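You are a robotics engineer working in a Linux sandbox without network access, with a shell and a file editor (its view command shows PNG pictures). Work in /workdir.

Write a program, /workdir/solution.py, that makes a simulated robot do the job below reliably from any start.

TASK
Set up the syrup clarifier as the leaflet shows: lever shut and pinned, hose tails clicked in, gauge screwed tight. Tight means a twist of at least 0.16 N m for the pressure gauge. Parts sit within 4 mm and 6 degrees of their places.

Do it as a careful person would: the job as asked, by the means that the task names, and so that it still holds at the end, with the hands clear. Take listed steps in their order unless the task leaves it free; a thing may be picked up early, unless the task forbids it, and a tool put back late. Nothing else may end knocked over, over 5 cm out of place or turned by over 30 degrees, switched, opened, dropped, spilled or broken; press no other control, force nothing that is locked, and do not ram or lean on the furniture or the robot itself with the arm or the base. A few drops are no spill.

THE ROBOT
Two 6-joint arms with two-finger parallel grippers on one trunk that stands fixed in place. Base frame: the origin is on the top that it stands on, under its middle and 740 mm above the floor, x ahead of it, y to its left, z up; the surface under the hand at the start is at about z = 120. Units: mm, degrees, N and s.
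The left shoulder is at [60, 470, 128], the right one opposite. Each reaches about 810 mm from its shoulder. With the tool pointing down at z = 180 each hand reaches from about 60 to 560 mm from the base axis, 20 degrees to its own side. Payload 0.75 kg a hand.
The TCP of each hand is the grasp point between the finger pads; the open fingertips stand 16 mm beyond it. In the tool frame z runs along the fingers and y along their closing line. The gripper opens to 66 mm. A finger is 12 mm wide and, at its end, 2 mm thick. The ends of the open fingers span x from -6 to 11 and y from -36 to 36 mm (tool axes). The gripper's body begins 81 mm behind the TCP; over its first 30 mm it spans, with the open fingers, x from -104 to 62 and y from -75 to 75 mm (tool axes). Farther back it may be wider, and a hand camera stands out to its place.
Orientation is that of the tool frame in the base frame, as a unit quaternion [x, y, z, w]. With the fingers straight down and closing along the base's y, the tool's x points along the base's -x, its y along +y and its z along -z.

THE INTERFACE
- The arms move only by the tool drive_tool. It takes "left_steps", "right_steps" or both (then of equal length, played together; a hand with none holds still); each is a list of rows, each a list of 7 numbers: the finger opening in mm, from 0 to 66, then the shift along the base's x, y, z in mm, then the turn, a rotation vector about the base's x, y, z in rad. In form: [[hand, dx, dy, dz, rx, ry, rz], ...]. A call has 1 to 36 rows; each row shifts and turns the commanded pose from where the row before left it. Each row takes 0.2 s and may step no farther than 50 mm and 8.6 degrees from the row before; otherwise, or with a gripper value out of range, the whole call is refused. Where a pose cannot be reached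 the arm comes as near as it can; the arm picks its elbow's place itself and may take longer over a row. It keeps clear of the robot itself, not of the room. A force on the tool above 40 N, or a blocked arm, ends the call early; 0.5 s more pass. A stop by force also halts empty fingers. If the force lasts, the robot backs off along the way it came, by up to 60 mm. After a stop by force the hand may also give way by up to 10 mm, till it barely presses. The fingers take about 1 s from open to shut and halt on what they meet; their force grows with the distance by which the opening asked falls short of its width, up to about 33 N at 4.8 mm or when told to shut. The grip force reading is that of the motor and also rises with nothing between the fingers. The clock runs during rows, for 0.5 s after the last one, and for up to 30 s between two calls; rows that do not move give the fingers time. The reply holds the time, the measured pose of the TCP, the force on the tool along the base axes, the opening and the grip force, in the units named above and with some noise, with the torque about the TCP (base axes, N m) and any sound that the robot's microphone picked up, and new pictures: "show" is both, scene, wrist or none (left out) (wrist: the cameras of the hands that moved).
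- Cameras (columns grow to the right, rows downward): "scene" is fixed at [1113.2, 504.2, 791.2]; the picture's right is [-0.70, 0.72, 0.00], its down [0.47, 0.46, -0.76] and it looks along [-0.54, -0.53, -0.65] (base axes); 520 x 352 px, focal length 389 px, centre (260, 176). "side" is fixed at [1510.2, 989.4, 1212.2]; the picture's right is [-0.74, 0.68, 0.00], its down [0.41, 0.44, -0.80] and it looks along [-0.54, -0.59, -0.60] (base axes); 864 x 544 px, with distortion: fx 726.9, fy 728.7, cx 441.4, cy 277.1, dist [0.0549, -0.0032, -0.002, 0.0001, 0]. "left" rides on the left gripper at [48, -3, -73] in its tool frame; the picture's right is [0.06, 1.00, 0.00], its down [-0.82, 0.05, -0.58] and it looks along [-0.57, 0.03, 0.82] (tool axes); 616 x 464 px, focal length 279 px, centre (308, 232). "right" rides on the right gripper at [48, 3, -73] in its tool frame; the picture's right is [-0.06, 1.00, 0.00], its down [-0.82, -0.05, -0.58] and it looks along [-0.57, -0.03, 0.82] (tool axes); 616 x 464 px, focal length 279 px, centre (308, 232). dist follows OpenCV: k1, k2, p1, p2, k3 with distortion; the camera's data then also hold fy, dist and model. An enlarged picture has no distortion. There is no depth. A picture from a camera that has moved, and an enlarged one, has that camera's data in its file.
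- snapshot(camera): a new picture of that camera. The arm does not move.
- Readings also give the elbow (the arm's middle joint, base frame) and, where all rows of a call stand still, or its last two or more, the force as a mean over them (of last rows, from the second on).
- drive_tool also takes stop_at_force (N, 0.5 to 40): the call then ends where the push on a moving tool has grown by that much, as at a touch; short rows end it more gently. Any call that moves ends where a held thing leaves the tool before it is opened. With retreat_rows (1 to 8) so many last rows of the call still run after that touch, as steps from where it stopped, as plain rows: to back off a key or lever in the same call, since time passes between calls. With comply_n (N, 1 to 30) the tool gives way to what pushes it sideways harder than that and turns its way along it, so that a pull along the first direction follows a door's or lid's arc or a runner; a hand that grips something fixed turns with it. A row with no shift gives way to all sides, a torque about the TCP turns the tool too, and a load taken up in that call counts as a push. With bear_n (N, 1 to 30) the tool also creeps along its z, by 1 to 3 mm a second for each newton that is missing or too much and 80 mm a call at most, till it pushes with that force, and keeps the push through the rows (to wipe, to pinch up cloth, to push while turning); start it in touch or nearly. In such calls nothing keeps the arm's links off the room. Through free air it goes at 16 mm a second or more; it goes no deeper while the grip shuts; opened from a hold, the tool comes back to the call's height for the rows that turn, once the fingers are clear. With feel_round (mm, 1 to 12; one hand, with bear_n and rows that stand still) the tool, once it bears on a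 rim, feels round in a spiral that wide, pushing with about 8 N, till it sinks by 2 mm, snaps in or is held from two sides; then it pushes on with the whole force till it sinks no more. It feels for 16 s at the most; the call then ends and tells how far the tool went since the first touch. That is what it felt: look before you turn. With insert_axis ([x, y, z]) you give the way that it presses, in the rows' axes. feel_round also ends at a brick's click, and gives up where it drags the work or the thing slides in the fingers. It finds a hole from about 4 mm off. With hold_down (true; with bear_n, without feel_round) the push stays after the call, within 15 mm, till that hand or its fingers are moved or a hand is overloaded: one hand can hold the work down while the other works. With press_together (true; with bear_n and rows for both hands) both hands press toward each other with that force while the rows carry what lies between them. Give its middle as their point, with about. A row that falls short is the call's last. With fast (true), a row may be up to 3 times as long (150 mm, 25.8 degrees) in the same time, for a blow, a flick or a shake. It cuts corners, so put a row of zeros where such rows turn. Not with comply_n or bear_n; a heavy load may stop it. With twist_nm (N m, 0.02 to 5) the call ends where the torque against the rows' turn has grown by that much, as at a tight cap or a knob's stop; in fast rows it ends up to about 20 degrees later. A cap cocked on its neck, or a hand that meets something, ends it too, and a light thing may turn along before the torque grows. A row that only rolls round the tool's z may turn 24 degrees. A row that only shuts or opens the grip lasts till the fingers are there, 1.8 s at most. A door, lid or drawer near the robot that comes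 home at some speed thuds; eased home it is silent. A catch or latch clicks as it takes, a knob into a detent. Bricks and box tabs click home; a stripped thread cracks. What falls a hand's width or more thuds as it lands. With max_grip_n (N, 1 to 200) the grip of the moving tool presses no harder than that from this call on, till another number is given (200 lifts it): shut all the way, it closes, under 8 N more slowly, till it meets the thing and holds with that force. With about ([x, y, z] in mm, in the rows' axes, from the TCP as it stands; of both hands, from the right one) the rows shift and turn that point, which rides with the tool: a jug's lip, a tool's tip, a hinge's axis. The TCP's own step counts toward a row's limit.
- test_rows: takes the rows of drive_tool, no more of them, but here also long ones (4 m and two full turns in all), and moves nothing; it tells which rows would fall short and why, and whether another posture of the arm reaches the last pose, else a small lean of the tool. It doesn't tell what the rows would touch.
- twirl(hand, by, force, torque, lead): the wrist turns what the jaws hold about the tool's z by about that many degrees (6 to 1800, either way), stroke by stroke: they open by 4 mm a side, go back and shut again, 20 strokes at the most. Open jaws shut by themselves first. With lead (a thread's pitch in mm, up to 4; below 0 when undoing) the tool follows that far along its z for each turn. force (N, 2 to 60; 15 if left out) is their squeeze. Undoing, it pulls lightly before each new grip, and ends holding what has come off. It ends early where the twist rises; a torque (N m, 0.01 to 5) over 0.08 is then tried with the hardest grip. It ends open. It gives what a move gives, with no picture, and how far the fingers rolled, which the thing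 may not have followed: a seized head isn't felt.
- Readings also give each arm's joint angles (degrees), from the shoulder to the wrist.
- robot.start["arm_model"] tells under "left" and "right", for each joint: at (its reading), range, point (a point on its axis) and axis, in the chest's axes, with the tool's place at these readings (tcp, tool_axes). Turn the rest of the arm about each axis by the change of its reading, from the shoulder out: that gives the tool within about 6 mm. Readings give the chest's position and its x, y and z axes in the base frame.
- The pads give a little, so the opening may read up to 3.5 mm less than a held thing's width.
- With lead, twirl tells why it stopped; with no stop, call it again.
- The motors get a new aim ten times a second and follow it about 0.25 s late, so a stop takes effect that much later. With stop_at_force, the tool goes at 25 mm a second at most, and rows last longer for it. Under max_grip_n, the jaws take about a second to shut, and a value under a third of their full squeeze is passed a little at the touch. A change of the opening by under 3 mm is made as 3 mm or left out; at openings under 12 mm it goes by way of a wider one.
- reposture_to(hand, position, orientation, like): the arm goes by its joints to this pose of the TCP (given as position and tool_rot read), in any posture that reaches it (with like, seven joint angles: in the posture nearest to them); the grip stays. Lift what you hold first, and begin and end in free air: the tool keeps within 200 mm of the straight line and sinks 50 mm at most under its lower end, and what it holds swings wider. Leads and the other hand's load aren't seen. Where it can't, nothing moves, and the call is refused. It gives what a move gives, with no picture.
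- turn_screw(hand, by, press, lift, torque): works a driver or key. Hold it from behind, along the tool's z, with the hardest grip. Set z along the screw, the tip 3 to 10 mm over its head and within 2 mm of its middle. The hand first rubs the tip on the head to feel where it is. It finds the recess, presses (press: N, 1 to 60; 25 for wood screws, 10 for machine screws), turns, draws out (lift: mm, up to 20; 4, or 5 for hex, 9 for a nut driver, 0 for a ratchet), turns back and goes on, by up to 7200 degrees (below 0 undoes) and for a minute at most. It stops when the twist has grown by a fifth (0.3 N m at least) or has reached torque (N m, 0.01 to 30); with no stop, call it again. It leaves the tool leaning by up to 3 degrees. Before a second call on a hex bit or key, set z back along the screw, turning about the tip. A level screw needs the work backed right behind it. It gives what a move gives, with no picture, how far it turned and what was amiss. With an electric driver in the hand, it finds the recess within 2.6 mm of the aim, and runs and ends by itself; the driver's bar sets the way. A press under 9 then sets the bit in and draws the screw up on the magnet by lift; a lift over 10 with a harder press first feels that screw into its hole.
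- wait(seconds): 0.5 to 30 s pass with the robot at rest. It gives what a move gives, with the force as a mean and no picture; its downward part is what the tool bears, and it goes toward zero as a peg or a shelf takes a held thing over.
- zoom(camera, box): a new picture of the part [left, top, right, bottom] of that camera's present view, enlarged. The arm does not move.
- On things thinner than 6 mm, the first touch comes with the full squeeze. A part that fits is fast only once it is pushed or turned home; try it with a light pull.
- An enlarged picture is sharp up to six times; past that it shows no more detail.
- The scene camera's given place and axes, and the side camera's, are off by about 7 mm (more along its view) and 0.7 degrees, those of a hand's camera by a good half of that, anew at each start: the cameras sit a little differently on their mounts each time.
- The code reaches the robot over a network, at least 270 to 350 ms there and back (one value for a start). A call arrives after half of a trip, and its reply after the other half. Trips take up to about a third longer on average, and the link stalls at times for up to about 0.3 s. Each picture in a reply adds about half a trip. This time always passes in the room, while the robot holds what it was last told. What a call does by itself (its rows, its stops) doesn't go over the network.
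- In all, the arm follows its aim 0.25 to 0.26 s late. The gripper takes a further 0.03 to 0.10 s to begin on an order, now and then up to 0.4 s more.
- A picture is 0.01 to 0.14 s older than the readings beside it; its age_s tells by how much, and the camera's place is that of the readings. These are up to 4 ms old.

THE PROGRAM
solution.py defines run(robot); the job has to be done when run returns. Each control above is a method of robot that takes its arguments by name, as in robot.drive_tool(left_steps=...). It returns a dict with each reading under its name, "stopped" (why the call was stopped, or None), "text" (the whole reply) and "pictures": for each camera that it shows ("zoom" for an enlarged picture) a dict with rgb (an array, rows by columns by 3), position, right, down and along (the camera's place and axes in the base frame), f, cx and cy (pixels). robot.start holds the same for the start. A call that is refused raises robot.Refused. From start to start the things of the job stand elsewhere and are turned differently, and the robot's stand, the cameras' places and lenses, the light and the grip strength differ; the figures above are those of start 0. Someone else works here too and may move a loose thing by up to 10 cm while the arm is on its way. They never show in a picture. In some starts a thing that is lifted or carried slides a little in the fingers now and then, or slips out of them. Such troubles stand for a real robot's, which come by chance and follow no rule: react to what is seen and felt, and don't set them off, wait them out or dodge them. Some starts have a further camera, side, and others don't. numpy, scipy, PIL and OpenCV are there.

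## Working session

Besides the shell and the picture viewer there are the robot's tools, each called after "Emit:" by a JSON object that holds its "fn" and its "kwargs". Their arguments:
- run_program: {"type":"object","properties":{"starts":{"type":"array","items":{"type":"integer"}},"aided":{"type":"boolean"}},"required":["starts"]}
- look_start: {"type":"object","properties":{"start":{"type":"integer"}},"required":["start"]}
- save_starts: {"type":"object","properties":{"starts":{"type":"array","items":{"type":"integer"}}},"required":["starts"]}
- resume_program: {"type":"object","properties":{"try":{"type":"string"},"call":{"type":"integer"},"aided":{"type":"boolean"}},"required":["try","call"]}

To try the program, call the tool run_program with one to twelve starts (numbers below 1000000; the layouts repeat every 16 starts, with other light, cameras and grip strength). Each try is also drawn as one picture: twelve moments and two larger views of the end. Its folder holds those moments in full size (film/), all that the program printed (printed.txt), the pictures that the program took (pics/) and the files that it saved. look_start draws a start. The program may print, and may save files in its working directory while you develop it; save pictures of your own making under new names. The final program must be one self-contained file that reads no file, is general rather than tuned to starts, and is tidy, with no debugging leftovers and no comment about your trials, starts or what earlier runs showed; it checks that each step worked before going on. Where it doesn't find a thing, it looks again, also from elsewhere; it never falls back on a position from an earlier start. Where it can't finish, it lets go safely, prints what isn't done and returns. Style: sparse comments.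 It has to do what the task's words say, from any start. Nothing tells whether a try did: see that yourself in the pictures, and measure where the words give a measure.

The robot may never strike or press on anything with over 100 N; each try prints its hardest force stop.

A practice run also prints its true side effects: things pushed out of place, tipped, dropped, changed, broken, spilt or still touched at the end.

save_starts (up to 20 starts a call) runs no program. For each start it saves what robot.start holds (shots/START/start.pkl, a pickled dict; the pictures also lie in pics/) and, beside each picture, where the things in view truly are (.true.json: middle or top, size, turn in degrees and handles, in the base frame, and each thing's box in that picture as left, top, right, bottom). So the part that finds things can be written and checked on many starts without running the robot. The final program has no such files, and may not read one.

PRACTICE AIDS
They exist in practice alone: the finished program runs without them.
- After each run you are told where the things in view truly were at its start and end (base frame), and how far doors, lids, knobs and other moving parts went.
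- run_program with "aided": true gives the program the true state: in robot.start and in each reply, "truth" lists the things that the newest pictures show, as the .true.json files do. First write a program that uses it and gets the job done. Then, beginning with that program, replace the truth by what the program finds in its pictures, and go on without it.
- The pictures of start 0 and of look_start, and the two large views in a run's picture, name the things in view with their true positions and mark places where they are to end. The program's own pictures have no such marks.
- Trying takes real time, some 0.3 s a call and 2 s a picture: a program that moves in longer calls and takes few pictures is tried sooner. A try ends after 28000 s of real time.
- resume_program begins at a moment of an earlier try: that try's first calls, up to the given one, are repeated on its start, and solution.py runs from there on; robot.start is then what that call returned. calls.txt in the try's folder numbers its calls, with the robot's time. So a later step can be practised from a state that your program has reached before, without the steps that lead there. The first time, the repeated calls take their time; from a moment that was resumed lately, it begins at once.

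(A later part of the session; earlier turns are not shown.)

View /workdir/pics/a.png

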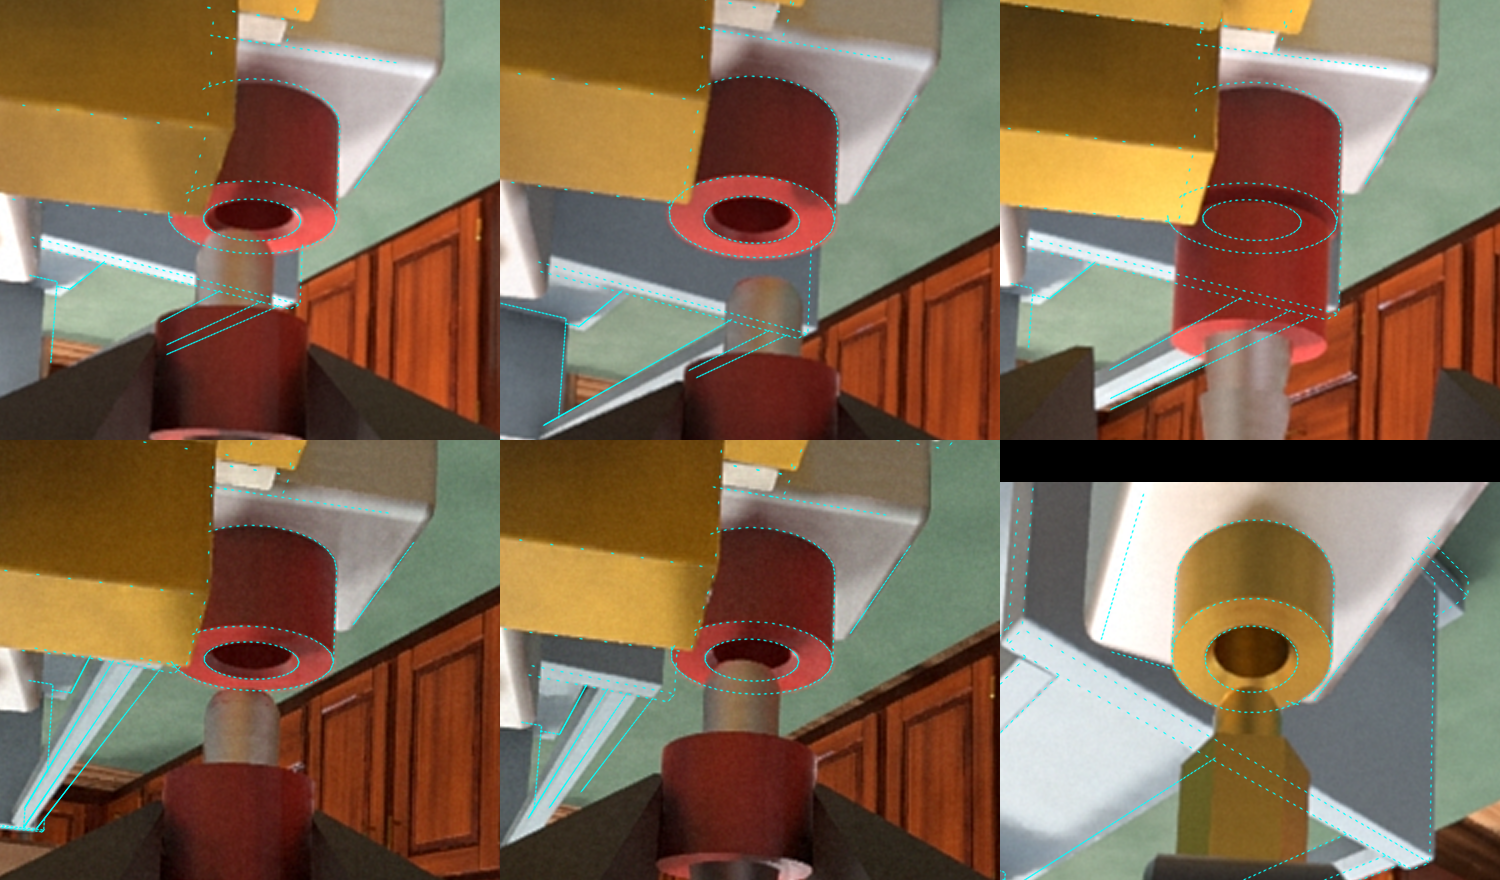

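```bash
cd /workdir; wc -l src/*.py; cat src/a_geometry.py src/b_things.py
```

```text
   212 src/a_geometry.py
    89 src/b_things.py
   209 src/c_vision.py
   197 src/d_arms.py
   306 src/e_cell.py
   141 src/f_loose.py
   149 src/f_press.py
   122 src/g_handling.py
   116 src/g_pan.py
   131 src/h_plates.py
    94 src/j_lever.py
   269 src/k_plugs.py
    94 src/m_job.py
    18 src/z_trace.py
  2147 total
"""Sets up the syrup clarifier: pan, plate stack, lever, pin, hose tails and gauge."""
import contextlib
import itertools

import cv2
import numpy as np
from scipy.optimize import least_squares
from scipy.spatial.transform import Rotation

# ---------------------------------------------------------------- poses (mm, degrees)


def turn(axis, degrees):
    c, s = np.cos(np.radians(degrees)), np.sin(np.radians(degrees))
    i, j = (axis + 1) % 3, (axis + 2) % 3
    T = np.eye(4)
    T[i, i], T[i, j], T[j, i], T[j, j] = c, -s, s, c
    return T


def rx(degrees):
    return turn(0, degrees)


def ry(degrees):
    return turn(1, degrees)


def rz(degrees):
    return turn(2, degrees)


def at(x=0.0, y=0.0, z=0.0):
    T = np.eye(4)
    T[:3, 3] = x, y, z
    return T


def flat(x, y, yaw):
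    return at(x, y) @ rz(yaw)


def inv(T):
    U = np.eye(4)
    U[:3, :3] = T[:3, :3].T
    U[:3, 3] = -U[:3, :3] @ T[:3, 3]
    return U


def apply(T, points):
    return np.asarray(points, float) @ T[:3, :3].T + T[:3, 3]


def twist(x):
    T = at(*x[:3])
    T[:3, :3] = cv2.Rodrigues(np.radians(np.array(x[3:], float)))[0]
    return T


def untwist(T):
    return np.r_[T[:3, 3], Rotation.from_matrix(T[:3, :3]).as_rotvec(degrees=True)]


def wrap(degrees):
    return (degrees + 180) % 360 - 180


def bearing(v):
    return np.degrees(np.arctan2(v[1], v[0]))


def yaw_of(T):
    return bearing(T[:3, 0])


def tilt_of(T):
    return np.degrees(np.arccos(np.clip(T[2, 2], -1, 1)))


def norm(v):
    return np.linalg.norm(v, axis=-1)


def between(A, B, s):
    x = untwist(inv(A) @ B)
    return A @ twist(x * s)


def leaning(azimuth, tilt, roll=0.0):
    """Fingers down, leant toward the azimuth; with roll 0 the camera is on the lower side."""
    return rz(azimuth) @ ry(180 - tilt) @ rz(roll)


# ---------------------------------------------------------------- shapes


class Piece:
    """A convex solid between two polygons, or only the mouth of a hole."""

    def __init__(self, low, high, colour=None, smooth=False, solid=True):
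        self.low, self.high, self.colour, self.smooth, self.solid = low, high, colour, smooth, solid

    def moved(self, T):
        return Piece(apply(T, self.low), apply(T, self.high), self.colour, self.smooth, self.solid)


def moved(T, pieces):
    return [p.moved(T) for p in pieces]


def prism(outline, z0, z1, colour=None, top=None, **kind):
    lift = lambda xy, z: np.c_[np.array(xy, float), np.full(len(xy), float(z))]
    return Piece(lift(outline, z0), lift(outline if top is None else top, z1), colour, **kind)


def rectangle(x0, x1, y0, y1):
    return [(x0, y0), (x1, y0), (x1, y1), (x0, y1)]


def box(x0, x1, y0, y1, z0, z1, colour=None):
    return prism(rectangle(x0, x1, y0, y1), z0, z1, colour)


def rod(x, y, radius, z0, z1, colour=None, top=None, solid=True):
    a = np.arange(24) * np.pi / 12
    ring = np.c_[np.cos(a), np.sin(a)]
    return prism(ring * radius + (x, y), z0, z1, colour, ring * (top or radius) + (x, y), smooth=True, solid=solid)


def hole(x, y, radius, z):
    return rod(x, y, radius, z - 1, z, solid=False)


class Shape:
    """Pieces with points along their edges, for fitting to pictures and for clearance."""
    SIDES = 14

    def __init__(self, pieces, step=2.5):
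        self.pieces = pieces
        edges, planes = [], []
        for p in pieces:
            low2, high2 = np.roll(p.low, -1, 0), np.roll(p.high, -1, 0)
            side = np.cross(low2 - p.low, p.high - p.low)
            side /= norm(side)[:, None]
            up = np.cross(p.high[1] - p.high[0], p.high[2] - p.high[1])
            up = np.tile(up / norm(up), (len(side), 1))
            no = np.zeros((len(side), 1))
            edges.append(np.c_[p.high, high2, side, up, no, no + p.solid])
            if p.solid:
                edges.append(np.c_[p.low, low2, side, -up, no, no + 1])
                edges.append(np.c_[p.low, p.high, side, np.roll(side, 1, 0), no + p.smooth, no + 1])
                k = 2 if len(side) > 12 else 1
                out = np.cross(np.roll(p.low, -k, 0) - p.low, p.high - p.low)[::k]
                out = np.r_[out / norm(out)[:, None], up[:1], -up[:1]]
                faces = np.c_[out, (out * np.r_[p.low[::k], p.high[:1], p.low[:1]]).sum(1)]
                planes.append(faces[np.arange(self.SIDES) % len(faces)])
        self.planes = np.concatenate(planes).astype(np.float32)
        edges = np.concatenate(edges)
        span = edges[:, 3:6] - edges[:, :3]
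        count = np.maximum(1, np.round(norm(span) / step)).astype(int)
        e, span = np.repeat(edges, count, 0), np.repeat(span, count, 0)
        points = e[:, :3] + span * np.concatenate([(np.arange(n) + 0.5) / n for n in count])[:, None]
        a, b, smooth = e[:, 6:9], e[:, 9:12], e[:, 12] > 0
        in1, in2, in3 = (self.distance(points + 0.4 * v) < 0 for v in (a - b, b - a, a + b))
        keep = np.where(smooth, ~in3, (~in1 & ~in2) | ((in1 ^ in2) & in3)) | (e[:, 13] == 0)
        self.points, self.along = points[keep], (span / norm(span)[:, None])[keep]
        self.face1, self.face2, self.smooth = a[keep], b[keep], smooth[keep]
        self.skin = self.points[np.unique((self.points // 5).astype(int), axis=0, return_index=True)[1]]
        self.low, self.high = points.min(0), points.max(0)
        self.middle, self.radius = (self.low + self.high) / 2, norm(self.high - self.low) / 2

    def within(self, radius):
        """Keeps only the edges near the origin."""
        near = norm(self.points) < radius
        for name in ('points', 'along', 'face1', 'face2', 'smooth'):
            setattr(self, name, getattr(self, name)[near])
        return self

    def distance(self, points):
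        d = points.astype(np.float32) @ self.planes[:, :3].T - self.planes[:, 3]
        return d.reshape(len(points), len(self.planes) // self.SIDES, self.SIDES).max(2).min(1)

    def hides(self, eye, points, margin):
        room = self.planes[:, 3] + np.float32(margin) - self.planes[:, :3] @ eye.astype(np.float32)
        rate = (points - eye).astype(np.float32) @ self.planes[:, :3].T
        rate[np.abs(rate) < 1e-6] = 1e-6
        t = (room / rate).reshape(len(points), len(self.planes) // self.SIDES, self.SIDES)
        enters = (rate < 0).reshape(t.shape)
        return (np.where(enters, t, 0).max(2) < np.minimum(np.where(enters, 1, t).min(2), 1)).any(1)

    def visible(self, eye):
        f1, f2 = (((eye - self.points) * f).sum(1) > 0 for f in (self.face1, self.face2))
        i = np.flatnonzero(np.where(self.smooth, f1 ^ f2, f1 | f2))
        return i[~self.hides(eye, self.points[i], -0.4)]


def clearance(shape, T, others, limit=25.0):
    """The least gap between a shape and the table or the others, up to the limit."""
    least = min(limit, apply(T, shape.skin)[:, 2].min())
    for other, U in others:
        V = inv(U) @ T
        if norm(apply(V, shape.middle) - other.middle) > shape.radius + other.radius + least:
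            continue
        for a, b, W in ((shape, other, V), (other, shape, inv(V))):
            points = apply(W, a.skin)
            near = max(least, 0)
            points = points[((points > b.low - near) & (points < b.high + near)).all(1)]
            if len(points):
                least = min(least, b.distance(points).min())
    return float(least)


# ---------------------------------------------------------------- the things of the job
# The press: origin under the head's inner face, x from head to cam, y from front to back.

PRESS_MIDDLE = (24.0, -12.5, 0.0)
PIVOT, PIN_HOLE = (104.7, 0.0), (104.7, -36.2)
LEVER_OPEN, LEVER_SHUT, KNOB = 30.0, -90.0, 79.8
SOCKETS = {'red': (-16.4, -50.3), 'blue': (-16.4, 50.3)}
PORT = (-68.7, 0.0)
SOCKET_TOP, PORT_TOP = 141.8, 139.0
PRESS = Shape([
    box(-94.6, 143.5, -99.8, 73.5, 0, 5.2), box(-32.4, 0, -67.4, 67.4, 5.2, 129.6), box(-85.9, -32.4, -15.8, 15.8, 103.4, 129.6),
    *(rod(x, y, 10.5, 129.6, SOCKET_TOP, colour) for colour, (x, y) in SOCKETS.items()),
    *(hole(x, y, 6.1, SOCKET_TOP) for x, y in SOCKETS.values()),
    rod(*PORT, 9.6, 129.6, PORT_TOP, 'yellow'), hole(*PORT, 5.6, PORT_TOP),
    box(134.6, 142.3, -68, 68, 5.2, 117.1), box(94.4, 142.3, -50.2, 14, 117.8, 127.5), hole(*PIN_HOLE, 3.7, 127.5),
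    box(0, 134.6, 54.3, 61.6, 94.4, 106.6), box(0, 134.6, -61.6, -54.3, 94.4, 106.6),
    rod(*PIVOT, 5, 5.2, 67.7), rod(*PIVOT, 4, 91.7, 117.8),
    prism([(81.2, -49.3), (81.2, 54), (73.6, 54), (73.6, -34.2), (80.2, -49.3)], 5.2, 11.2),
    box(0, 81.2, 54, 59, 5.2, 11.2), box(-90.4, -5.2, -95.3, -77.6, 5.2, 5.65)])
LEVER = Shape([box(-8.8, 88.6, -9, 9, 131.3, 139, 'red'), hole(36.2, 0, 3.7, 139), rod(0, -8, 22, 67.7, 91.7),
               rod(KNOB, 0, 9.1, 139, 168, top=11.2), rod(KNOB, 0, 11.2, 168, 172.4, top=7)])

# The plates: origin at the middle of the top edge, x across the thickness.
PLATE_KINDS = {'pad': (2, 0, 'white'), 'frame': (8, -29, 'yellow'), 'ribbed': (5, 29, 'green'), 'end': (7, 0, None)}
RACKED = ['pad'] * 4 + ['frame', 'frame', 'ribbed', 'end']
STACK = ['pad', 'frame', 'pad', 'ribbed', 'pad', 'frame', 'pad', 'end']
RACK_TOP, PRESS_TOP = 119.0, 129.6


def plate_pieces(half, tab, colour):
    body = prism([(-40.6, -100), (40.6, -100), (50, -90.6), (50, 0), (-50, 0), (-50, -90.6)], -half, half, colour)
    upright = [body, box(-70, 70, -22.5, -10, -half, half, colour), box(tab - 11, tab + 11, 0, 22, -half, half, colour)]
    return moved(rz(90) @ rx(90), upright)


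def rack_slot(i):
    return at(118.8 - 33.6 * i, 0, RACK_TOP)


PLATES = {kind: Shape(plate_pieces(*size)) for kind, size in PLATE_KINDS.items()}
RACK = Shape([box(-150, 150, -78.5, 78.5, 0, 6),
              box(140.3, 146.5, -65.8, 65.8, 6, 96.5), box(-146.5, -140.3, -65.8, 65.8, 6, 96.5),
              box(-140.3, 140.3, 54, 61.5, 84, 96.1), box(-140.3, 140.3, -61.5, -54, 84, 96.1)])

# The tray: origin under the middle of its block, y toward the gauge.
TRAY = Shape([box(-146, 45.4, -111, 111, 0, 11), box(-20, 20, -101, 101, 11, 41.3), hole(0, -82.8, 3.3, 41.3)])
TRAY_SEATS = {'red': at(0, -35.4, 41.3), 'blue': at(0, 15.2, 41.3), 'gauge': at(0, 75.9, 41.3)}

# Tails, gauge and pin: origin where they come to rest on their seat, z up their axis.
TAILS = {colour: Shape([rod(0, 0, 4.5, -11, 0), rod(0, 0, 9.5, 0, 14.2, colour), rod(0, 0, 5.6, 14.2, 21.7),
                        rod(0, 0, 5.6, 21.7, 28.3, top=4.5), rod(0, 0, 5.6, 28.3, 35.5, top=4.5)], 1.5) for colour in SOCKETS}
DIAL = 34.4
GAUGE = Shape([rod(0, 0, 2.3, -8.3, -6.5, top=3.3), rod(0, 0, 3.3, -6.5, 0),
               prism([rz(a)[:2, 0] * 6.9 for a in range(30, 390, 60)], 0, 14.5, 'yellow'),
               rod(0, 0, 20.9, -10, 10, 'black').moved(at(z=DIAL) @ rx(90))], 1.5)
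PIN = Shape([rod(0, 0, 1.6, -24.3, -21.2, top=2.8), rod(0, 0, 2.8, -21.2, 0), rod(0, 0, 8.1, 0, 15.2, 'black'),
             rod(0, 0, 8.1, 15.2, 18.3, top=6)], 1.0)

# The pan: origin under its middle, y toward its nose.
PAN = Shape([box(-33.4, 33.4, -75.4, 75.4, 0, 1.3), box(-33.4, -32.1, -73, 73, 1.3, 12.6), box(32.1, 33.4, -73, 73, 1.3, 12.6),
             box(-31, 31, 74.1, 75.4, 1.3, 12.6), box(-31, 31, -75.4, -74.1, 1.3, 12.6), box(-15, 15, -78, -75.4, 2, 39.5)], 2.0)
PAN_TAB = Shape([box(-15, 15, -78, -75.4, 12.6, 39.5)], 1.0)
PAN_HOME = at(36.8, -21.4, 5.2)


def hand_shape(width):
    pieces = [prism([(-20, -75), (20, -75), (33, -20), (33, 20), (20, 75), (-20, 75), (-33, 20), (-33, -20)], -102, -77),
              box(-55, 20, -16, 16, -135, -102), rod(0, 0, 36, -235, -130),
              box(-105, -55, -22, 22, -130, -84), box(30, 63, -11, 11, -89, -69)]
    finger = [prism(rectangle(-26, 22, 6.5, 28), -52, 16, top=rectangle(-1.5, 8.5, 0, 1.8)), box(-28, 24, 6.5, 28, -77, -52)]
    return Shape(pieces + both_fingers(finger, width), 3.0)


def both_fingers(finger, width):
    one = moved(at(y=width / 2), finger)
    return one + [Piece(p.low[::-1] * (1, -1, 1), p.high[::-1] * (1, -1, 1)) for p in one]


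def finger_ends(width):
    finger = prism(rectangle(-16.1, 16.5, 4, 20.2), -25, 16, top=rectangle(-1.5, 8.55, 0, 1.75))
    return Shape(both_fingers([finger], width), 1.0)


UPPER_ARM_SHAPE = Shape([rod(0, 0, 32, 60, 320)], 10.0)
FOREARM_SHAPE = Shape([rod(0, 0, 32, -30, 190), rod(0, 0, 54, 190, 345)], 15.0)

# The leaflet leans on a foot along x, its face toward -y.
LEAFLET = Shape([prism(rectangle(-210, 210, -96.5, -92), 0, 265, 'white', top=rectangle(-210, 210, 55, 59)),
                 box(-210, 210, -92, 96.5, 0, 3)], 5.0)
```

```bash
cd /workdir; cat src/c_vision.py src/d_arms.py
```

```text
# ---------------------------------------------------------------- pictures


class View:
    """A picture with the pose of its camera."""

    def __init__(self, camera, picture):
        self.camera, self.rgb = camera, np.asarray(picture['rgb'])
        self.image = cv2.GaussianBlur(self.rgb.astype(np.float32), (0, 0), 0.7)
        self.image *= np.clip(120 / self.image.mean(), 0.8, 2.0)
        self.f, self.centre = picture['f'], np.array([picture['cx'], picture['cy']]) - 0.5
        self.size = np.array(self.rgb.shape[1::-1])
        self.given = at(*picture['position'])
        axes = np.stack([picture['right'], picture['down'], picture['along']], 1)
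        self.given[:3, :3] = Rotation.from_matrix(axes).as_matrix()
        self.pose, self.hands = self.given, []

    def project(self, points):
        X = apply(inv(self.pose), points)
        return X[..., :2] / np.maximum(X[..., 2:], 1) * self.f + self.centre

    def shows(self, points, others=()):
        u = self.project(points)
        ok = ((u > 3) & (u < self.size - 4)).all(1)
        for shape, T, margin in [(*o, 0.8) for o in self.hands] + [(*o, -0.4) for o in others]:
            if ok.any():
                U = inv(T)
                ok[ok] = ~shape.hides(apply(U, self.pose[:3, 3]), apply(U, points[ok]), margin)
        return ok

    def outline(self, shape, T, others=()):
        """The shape's edge points that this view shows, with their pixels and normals."""
        i = shape.visible(apply(inv(T), self.pose[:3, 3]))
        i = i[self.shows(apply(T, shape.points[i]), others)]
        points = apply(T, shape.points[i])
        u = self.project(points)
        t = self.project(apply(T, shape.points[i] + 0.1 * shape.along[i])) - u
        ok = norm(t) * norm(points - self.pose[:3, 3]) / self.f > 0.02
        t = t[ok] / norm(t[ok])[:, None]
        return i[ok], u[ok], np.c_[-t[:, 1], t[:, 0]]

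    def edges(self, u, normal, radius):
        """For each pixel, how far along its normal the likeliest edge lies, and its weight."""
        step = 0.5 if radius < 8 else 1.0
        s = np.arange(-radius - 1, radius + 1.01, step)
        profile = 0
        for k in (-1.5, 0, 1.5):
            grid = (u[:, None] + normal[:, None] * s[:, None] + normal[:, None, ::-1] * (k, -k)).astype(np.float32)
            profile = profile + cv2.remap(self.image, grid, None, cv2.INTER_LINEAR, borderMode=cv2.BORDER_REPLICATE)
        k = int(1 / step)
        s, g = s[k:-k], norm(profile[:, 2 * k:] - profile[:, :-2 * k]) / 3
        peak = np.zeros(g.shape, bool)
        peak[:, 1:-1] = (g[:, 1:-1] >= g[:, :-2]) & (g[:, 1:-1] > g[:, 2:])
        score = np.where(peak & (g > 10), g / (g + 25) * np.exp(-0.5 * (s / (0.6 * radius)) ** 2), 0)
        i, j = np.arange(len(u)), np.clip(score.argmax(1), 1, len(s) - 2)
        a, b, c = g[i, j - 1], g[i, j], g[i, j + 1]
        offset = s[j] + step * np.clip(0.5 * (a - c) / np.minimum(a - 2 * b + c, -1e-6), -0.5, 0.5)
        return offset, np.where(score[i, j] > 0, b / (b + 25), 0)

    def slopes(self, T, points, normal):
        """How each point moves along its normal under a small twist of the shape."""
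        V = inv(self.pose) @ T
        X = apply(V, points)
        g = (np.c_[normal, -(normal * X[:, :2]).sum(1) / X[:, 2]] * self.f / X[:, 2:]) @ V[:3, :3]
        return np.c_[g, np.radians(np.cross(points, g))]

    def level(self, z, xs, ys):
        """The picture laid on the plane at height z."""
        X, Y = np.meshgrid(xs, ys, indexing='ij')
        u = self.project(np.stack([X, Y, np.full(X.shape, z)], -1)).astype(np.float32)
        return cv2.remap(self.image, u, None, cv2.INTER_LINEAR, borderMode=cv2.BORDER_REPLICATE)


def colour_score(image, colour):
    r, g, b = np.moveaxis(image, -1, 0)
    total = r + g + b + 30
    score = {'red': lambda: ((r - np.maximum(g, b)) / total - 0.15) / 0.15,
             'blue': lambda: ((b - np.maximum(r, g)) / total - 0.08) / 0.12,
             'yellow': lambda: ((np.minimum(r, g) - b) / total - 0.1) / 0.1,
             'green': lambda: ((g - np.maximum(r, b)) / total - 0.06) / 0.08,
             'white': lambda: (image.min(-1) / (image.max(-1) + 10) - 0.7) / 0.12 * (total > 360),
             'black': lambda: (110 - image.max(-1)) / 45}[colour]()
    return np.clip(score, 0, 1).astype(np.float32)


def edge_scores(image):
    """How clearly an edge of each of twelve directions passes each pixel."""
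    gx, gy = (cv2.Sobel(image, cv2.CV_32F, *d) / 4 for d in ((1, 0), (0, 1)))
    a, b, c = (gx * gx).sum(2), (gy * gy).sum(2), (gx * gy).sum(2)
    strength, angle = np.sqrt(a + b), 0.5 * np.arctan2(2 * c, a - b)
    scores = []
    for k in range(12):
        e = (strength / (strength + 25) * np.abs(np.cos(angle - k * np.pi / 12)) ** 16).astype(np.float32)
        e = cv2.GaussianBlur(cv2.dilate(e, np.ones((3, 3))), (0, 0), 1.0)
        scores.append(e - 0.7 * cv2.GaussianBlur(e, (0, 0), 6))
    return scores


def direction_bin(nx, ny):
    return np.round(np.arctan2(ny, nx) / (np.pi / 12)).astype(int) % 12


def some(indices, count):
    return np.random.RandomState(0).permutation(indices)[:count]


def search(shape, view, region, stances, cell=2.0, count=1):
    """The likeliest poses in the region (x0, x1, y0, y1) of the table, by edges and colours."""
    eye = view.pose[:3, 3] - (np.mean(region[:2]), np.mean(region[2:]), 0)
    marks = {}
    for p in shape.pieces:
        if p.colour:
            corners = np.r_[p.low, p.high]
            marks.setdefault(p.colour, []).extend(0.5 * (corners[::1 + len(corners) // 9] + corners.mean(0)))
    pad, pitch = int(max(norm(apply(T, shape.skin)[:, :2]).max() for T in stances[:4]) / cell) + 16, 4 * cell
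    xs, ys = (np.arange(a - pad * cell, b + pad * cell, cell) for a, b in (region[:2], region[2:]))
    nx, ny = len(xs) - 2 * pad, len(ys) - 2 * pad
    maps = {}

    def layer(z, kind):
        if (z, kind) not in maps:
            image = view.level(z, xs, ys)
            if isinstance(kind, str):
                maps[z, kind] = cv2.blur(colour_score(image, kind), (3, 3))
            else:
                maps.update({(z, k): e for k, e in enumerate(edge_scores(image))})
        return maps[z, kind]

    found = []
    for T in stances:
        i = some(shape.visible(apply(inv(T), eye)), 250)
        points, along = apply(T, shape.points[i]), shape.along[i] @ T[:3, :3].T
        along = along - (points - eye) * along[:, 2:] / (points - eye)[:, 2:]
        groups = [(points, direction_bin(along[:, 0], -along[:, 1]), 3.0 / len(i))]
        groups += [(apply(T, m), [c] * len(m), 1.0 / len(m) / len(marks)) for c, m in marks.items()]
        score = np.zeros((nx, ny), np.float32)
        for points, kinds, weight in groups:
            zs = pitch * np.round(points[:, 2:] / pitch)
            cells = np.round((points + (points - eye) * (zs - points[:, 2:]) / (points - eye)[:, 2:]) / cell).astype(int)
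            part = np.zeros_like(score)
            for (i, j, _), z, kind in zip(np.clip(cells + pad, 0, 2 * pad), zs[:, 0], kinds):
                part += layer(z, kind)[i:i + nx, j:j + ny]
            score += weight * part
        i, j = np.unravel_index(score.argmax(), score.shape)
        found.append((float(score[i, j]), at(xs[i + pad], ys[j + pad]) @ T))
    best = []
    for score, T in sorted(found, key=lambda f: -f[0]):
        if len(best) < count and all(norm(untwist(inv(U) @ T)) > 20 for _, U in best):
            best.append((score, T))
    return best


def align(shape, T, view, spread, others=(), reach=40, count=3):
    """First matches in one view: outlines of poses drawn from the spread are slid over the picture."""
    i, u, normal = view.outline(shape, T, others)
    if len(i) < 12:
        return [T]
    k = some(len(i), 300)
    points, u, bins = shape.points[i[k]], u[k], direction_bin(normal[k, 0], normal[k, 1])
    maps, matches = [np.pad(e, reach + 80) for e in edge_scores(view.image)], []
    for x in np.random.RandomState(0).multivariate_normal(np.zeros(6), spread, 48) * np.linspace(0, 1, 48)[:, None] ** 0.5:
        v = view.project(apply(T @ twist(x), points))
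        v = np.clip(v + (u - v).mean(0), -79, view.size + 78)
        score = sum(maps[b][y:y + 2 * reach + 1, x:x + 2 * reach + 1] for (x, y), b in zip(v.round().astype(int) + 80, bins))
        y, x = np.unravel_index(score.argmax(), score.shape)
        matches.append((score[y, x], v + (x - reach, y - reach)))
    chosen, poses, prior = [], [], np.linalg.inv(spread)
    for _, v in sorted(matches, key=lambda m: -m[0]):
        if len(chosen) < count and all(norm(v - w).mean() > 7 for w in chosen):
            chosen.append(v)
            U = T
            for _ in range(4):
                miss = (v - view.project(apply(U, points))).T.ravel()
                J = np.concatenate([view.slopes(U, points, np.tile(e, (len(points), 1))) for e in np.eye(2)])
                U = U @ twist(np.linalg.solve(J.T @ J / len(J) + prior, J.T @ miss / len(J) - prior @ untwist(inv(T) @ U)))
            poses.append(U)
    return poses


def fit(shape, T, views, spread, others=(), radii=(8, 6, 4, 3, 2.5)):
    """Refines a pose by the edges in the views. Gives it, the information on it, and the share of edges met."""
    start, prior = T, np.linalg.inv(spread)
    for radius in radii:
        rows = []
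        for view in views:
            i, u, normal = view.outline(shape, T, others)
            if len(i):
                rows.append(np.c_[view.slopes(T, shape.points[i], normal), np.stack(view.edges(u, normal, radius), 1)])
        if sum(map(len, rows)) < 12:
            return start, np.zeros((6, 6)), 0.0
        rows = np.concatenate(rows)
        J, miss, weight = rows[:, :6], rows[:, 6], rows[:, 7] / radius ** 2 * 2
        x, sofar = np.zeros(6), untwist(inv(start) @ T)
        for _ in range(5):
            w = weight / (1 + ((miss - J @ x) / (0.3 * radius)) ** 2) ** 2
            information = J.T @ (J * w[:, None])
            x = np.linalg.solve(information + prior, J.T @ (w * miss) - prior @ sofar)
        T = T @ twist(x)
    return T, information, float(np.mean((np.abs(miss - J @ x) < 0.4 * radii[-1]) & (weight > 0)))


def best_fit(shape, starts, *arguments):
    return max((fit(shape, T, *arguments) for T in starts), key=lambda found: found[2])


def spread_of(*deviations):
    return np.diag(np.square(np.array(deviations, float)))


# ---------------------------------------------------------------- arms

SHOULDERS = {'left': np.array([60.0, 470.0, 128.0]), 'right': np.array([60.0, -470.0, 128.0])}
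UPPER_ARM, CRANK, FOREARM = np.hypot(300, 60), np.degrees(np.arctan2(60, 300)), 300.0
STIFFNESS = np.array([80, 255, 227, 60, 60, 10.5])


class Trouble(Exception):
    """A step did not work."""


def upper_arm(side, q):
    return at(*SHOULDERS[side]) @ rz(q[0]) @ ry(q[1])


def forearm(side, q):
    return upper_arm(side, q) @ at(60, 0, 300) @ ry(q[2])


def forward(side, q):
    return forearm(side, q) @ at(z=FOREARM) @ rz(q[3]) @ ry(q[4]) @ rz(q[5]) @ at(z=200)


def inverse(side, T):
    w = T[:3, 3] - 200 * T[:3, 2] - SHOULDERS[side]
    bend = np.arccos(np.clip((w @ w - UPPER_ARM ** 2 - FOREARM ** 2) / (2 * UPPER_ARM * FOREARM), -1, 1))
    lift = np.arctan2(norm(w[:2]), w[2]) - np.arctan2(FOREARM * np.sin(bend), UPPER_ARM + FOREARM * np.cos(bend))
    q = [bearing(w), np.degrees(lift) - CRANK, np.degrees(bend) + CRANK]
    M = (rz(q[0]) @ ry(q[1] + q[2])).T[:3, :3] @ T[:3, :3]
    return np.array(q + [bearing(M[:2, 2]), tilt_of(M), bearing((-M[2, 0], M[2, 1]))])


def strain(side, T):
    """Zero for an easy posture, one at the limit of what the arm should do."""
    q = inverse(side, T)
    reach = norm(T[:3, 3] - 200 * T[:3, 2] - SHOULDERS[side])
    spans = [(reach, 545, 592), (-reach, -280, -200), (q[1], 50, 65), (abs(q[3]), 80, 150),
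             (q[4], 100, 120), (-q[4], -30, -14), (abs(q[5]), 140, 168)]
    return max(0, *((value - easy) / (limit - easy) for value, easy, limit in spans))


class Calibration:
    """A Kalman filter over the joints' offsets, the cameras' mounts and the places of the large things."""
    PARTS = {'left': slice(0, 6), 'left camera': slice(6, 12), 'right': slice(12, 18), 'right camera': slice(18, 24),
             'scene camera': slice(24, 30), 'press': slice(30, 33), 'rack': slice(33, 36), 'tray': slice(36, 39)}

    def __init__(self, start):
        arm = [1.2, 0.6, 0.7, 2, 2, 2.5] + [4, 4, 5, 0.45, 0.45, 0.45]
        self.x, self.P = np.zeros(39), spread_of(*arm, *arm, 8, 8, 14, 0.8, 0.8, 0.8, *[1] * 9)
        self.mounts = {s: inv(read_pose(start, s)) @ View(s, start['pictures'][s]).given for s in SHOULDERS}

    def __getitem__(self, name):
        return self.x[self.PARTS[name]]

    def tool(self, view, x):
        q = inverse(view.camera, view.given @ inv(self.mounts[view.camera]))
        return forward(view.camera, q + x[self.PARTS[view.camera]])

    def camera(self, view, x):
        base = self.tool(view, x) @ self.mounts[view.camera] if view.camera in SHOULDERS else view.given
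        return base @ twist(x[self.PARTS[view.camera + ' camera']])

    def seen(self, view, name, x):
        return inv(self.camera(view, x)) @ (self.tool(view, x) if name == 'fingers' else flat(*x[self.PARTS[name]]))

    def loosen(self, name, mm, degrees, place=None):
        k = self.PARTS[name]
        self.P[k, k] += spread_of(mm, mm, degrees)
        if place is not None:
            self.x[k] = place[0, 3], place[1, 3], yaw_of(place)

    def slopes(self, view, name):
        back = inv(self.seen(view, name, self.x))
        return np.array([untwist(back @ self.seen(view, name, self.x + e)) for e in np.eye(39) * 0.01]).T / 0.01

    def spread(self, view, name):
        J = self.slopes(view, name)
        return J @ self.P @ J.T + spread_of(0.5, 0.5, 0.5, 0.15, 0.15, 0.15)

    def update(self, view, name, seen, information):
        """Takes in a pose seen from a camera; a large surprise means that the thing was moved."""
        noise = np.linalg.inv(information + 1e-4 * np.eye(6)) + spread_of(0.45, 0.45, 0.45, 0.13, 0.13, 0.1)
        J, miss = self.slopes(view, name), untwist(inv(self.seen(view, name, self.x)) @ seen)
        surprise = lambda: miss @ np.linalg.solve(J @ self.P @ J.T + noise, miss)
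        if surprise() > 25 and name != 'fingers':
            self.loosen(name, 3, 1)
        if surprise() > 60:
            return False
        start = self.x
        for _ in range(2):
            J, miss = self.slopes(view, name), untwist(inv(self.seen(view, name, self.x)) @ seen)
            gain = self.P @ J.T @ np.linalg.inv(J @ self.P @ J.T + noise)
            self.x = start + gain @ (miss + J @ (self.x - start))
        rest = np.eye(39) - gain @ J
        self.P = rest @ self.P @ rest.T + gain @ noise @ gain.T
        return True


def read_pose(readings, side):
    T = at(*readings[side + '_position'])
    T[:3, :3] = Rotation.from_quat(readings[side + '_tool_rot']).as_matrix()
    return T


class Arm:
    """One arm, in true poses: it allows for the joints' offsets, play and sag."""

    def __init__(self, cell, side):
        self.cell, self.side = cell, side
        self.command, self.opening, self.load, self.held = at(), 66.0, None, 0.0
        self.halt()

    @property
    def joints(self):
        return inverse(self.side, read_pose(self.cell.readings, self.side)) + self.cell.calibration[self.side]

    @property
    def pose(self):
        return forward(self.side, self.joints)

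    @property
    def width(self):
        return self.cell.readings[self.side + '_width']

    @property
    def force(self):
        return np.array(self.cell.readings[self.side + '_ft_force'])

    def radial(self, point):
        return bearing(np.asarray(point)[:2] - SHOULDERS[self.side][:2])

    def step(self, q):
        self.play = np.clip(self.play + (q - self.aim) / 0.15, -1, 1)
        self.aim = q
        out = norm((apply(forward(self.side, q), (0, 0, -110)) - SHOULDERS[self.side])[:2]) / 600
        play = np.array([0.12, 0.2 + 0.6 * out, 0.3, 0.2, 0.2, 0.2])
        sag = np.array([0, 1.5 * out - 0.15, 0.45, 0, 0, 0])
        T = forward(self.side, q - self.cell.calibration[self.side] + play * self.play - sag + self.trim)
        step = np.r_[T[:3, 3] - self.command[:3, 3], np.radians(untwist(T @ inv(self.command))[3:])]
        self.command = T
        return step

    def lead(self, force, point=(0, 0, 10)):
        """How far the command has to lie beyond the joints for that point of the tool to push with this force."""
        here = apply(forward(self.side, self.aim), point)
        torque = [(apply(forward(self.side, self.aim + e), point) - here) @ force for e in np.eye(6) * 0.01]
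        return np.clip(np.degrees(np.array(torque) / np.radians(0.01) / 1000 / STIFFNESS), -5, 5)

    def halt(self):
        self.aim, self.play, self.trim, self.adrift = self.joints, np.zeros(6), np.zeros(6), True
        self.step(self.aim)

    def anchor(self):
        """Rows are relative and a stop shifts their base; in free air this makes the command known again."""
        self.cell.call('reposture_to', hand=self.side, position=self.command[:3, 3].tolist(),
                       orientation=Rotation.from_matrix(self.command[:3, :3]).as_quat().tolist())
        self.adrift = False

    def line(self, T, step=10.0, start=None):
        start = forward(self.side, self.aim) if start is None else start
        x = untwist(inv(start) @ T)
        n = int(max(norm(x[:3]), norm(x[3:]) * 5) / step) + 1
        return [inverse(self.side, start @ twist(x * (i + 1) / n)) for i in range(n)]

    def sweep(self, corners, step=28.0):
        """Joint waypoints through the corners, slower at both ends."""
        fine = np.concatenate([np.linspace(a, b, 16)[1:] for a, b in zip(corners, corners[1:])])
        fine = np.r_[corners[:1], fine]
        poses = [forward(self.side, q) for q in fine]
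        steps = [untwist(inv(a) @ b) for a, b in zip(poses, poses[1:])]
        way = np.r_[0, np.cumsum([max(norm(x[:3]), norm(x[3:]) * 4.5) + 1e-6 for x in steps])]
        weights = np.ones(int(way[-1] / step) + 2)
        weights[[0, -1]] = 0.5
        marks = np.cumsum(weights) / weights.sum() * way[-1]
        return list(np.stack([np.interp(marks, way, fine[:, j]) for j in range(6)], 1))

    def move(self, T, step=10.0, **options):
        return self.cell.drive({self: self.line(T, step)}, **options)

    def settle(self, T, point=(0, 0, 10), within=0.8, tries=4):
        """Trims the command till the given point of the tool lies where the pose T puts it."""
        goal = inverse(self.side, T)
        for _ in range(tries):
            miss = goal - self.joints
            if norm(apply(T, point) - apply(self.pose, point)) < within and np.abs(miss).max() < 1.0:
                break
            way = np.where(np.abs(miss) > (0.04, 0.15, 0.15, 0.15, 0.15, 0.15), np.sign(miss), self.play)
            self.trim += np.clip(0.8 * miss, -3, 3)
            self.aim, self.play = goal, way
            self.cell.drive({self: [goal]})
        return norm(apply(T, point) - apply(self.pose, point))

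    def grip(self, opening, **options):
        self.cell.grip({self: opening}, **options)
        return self.width
```

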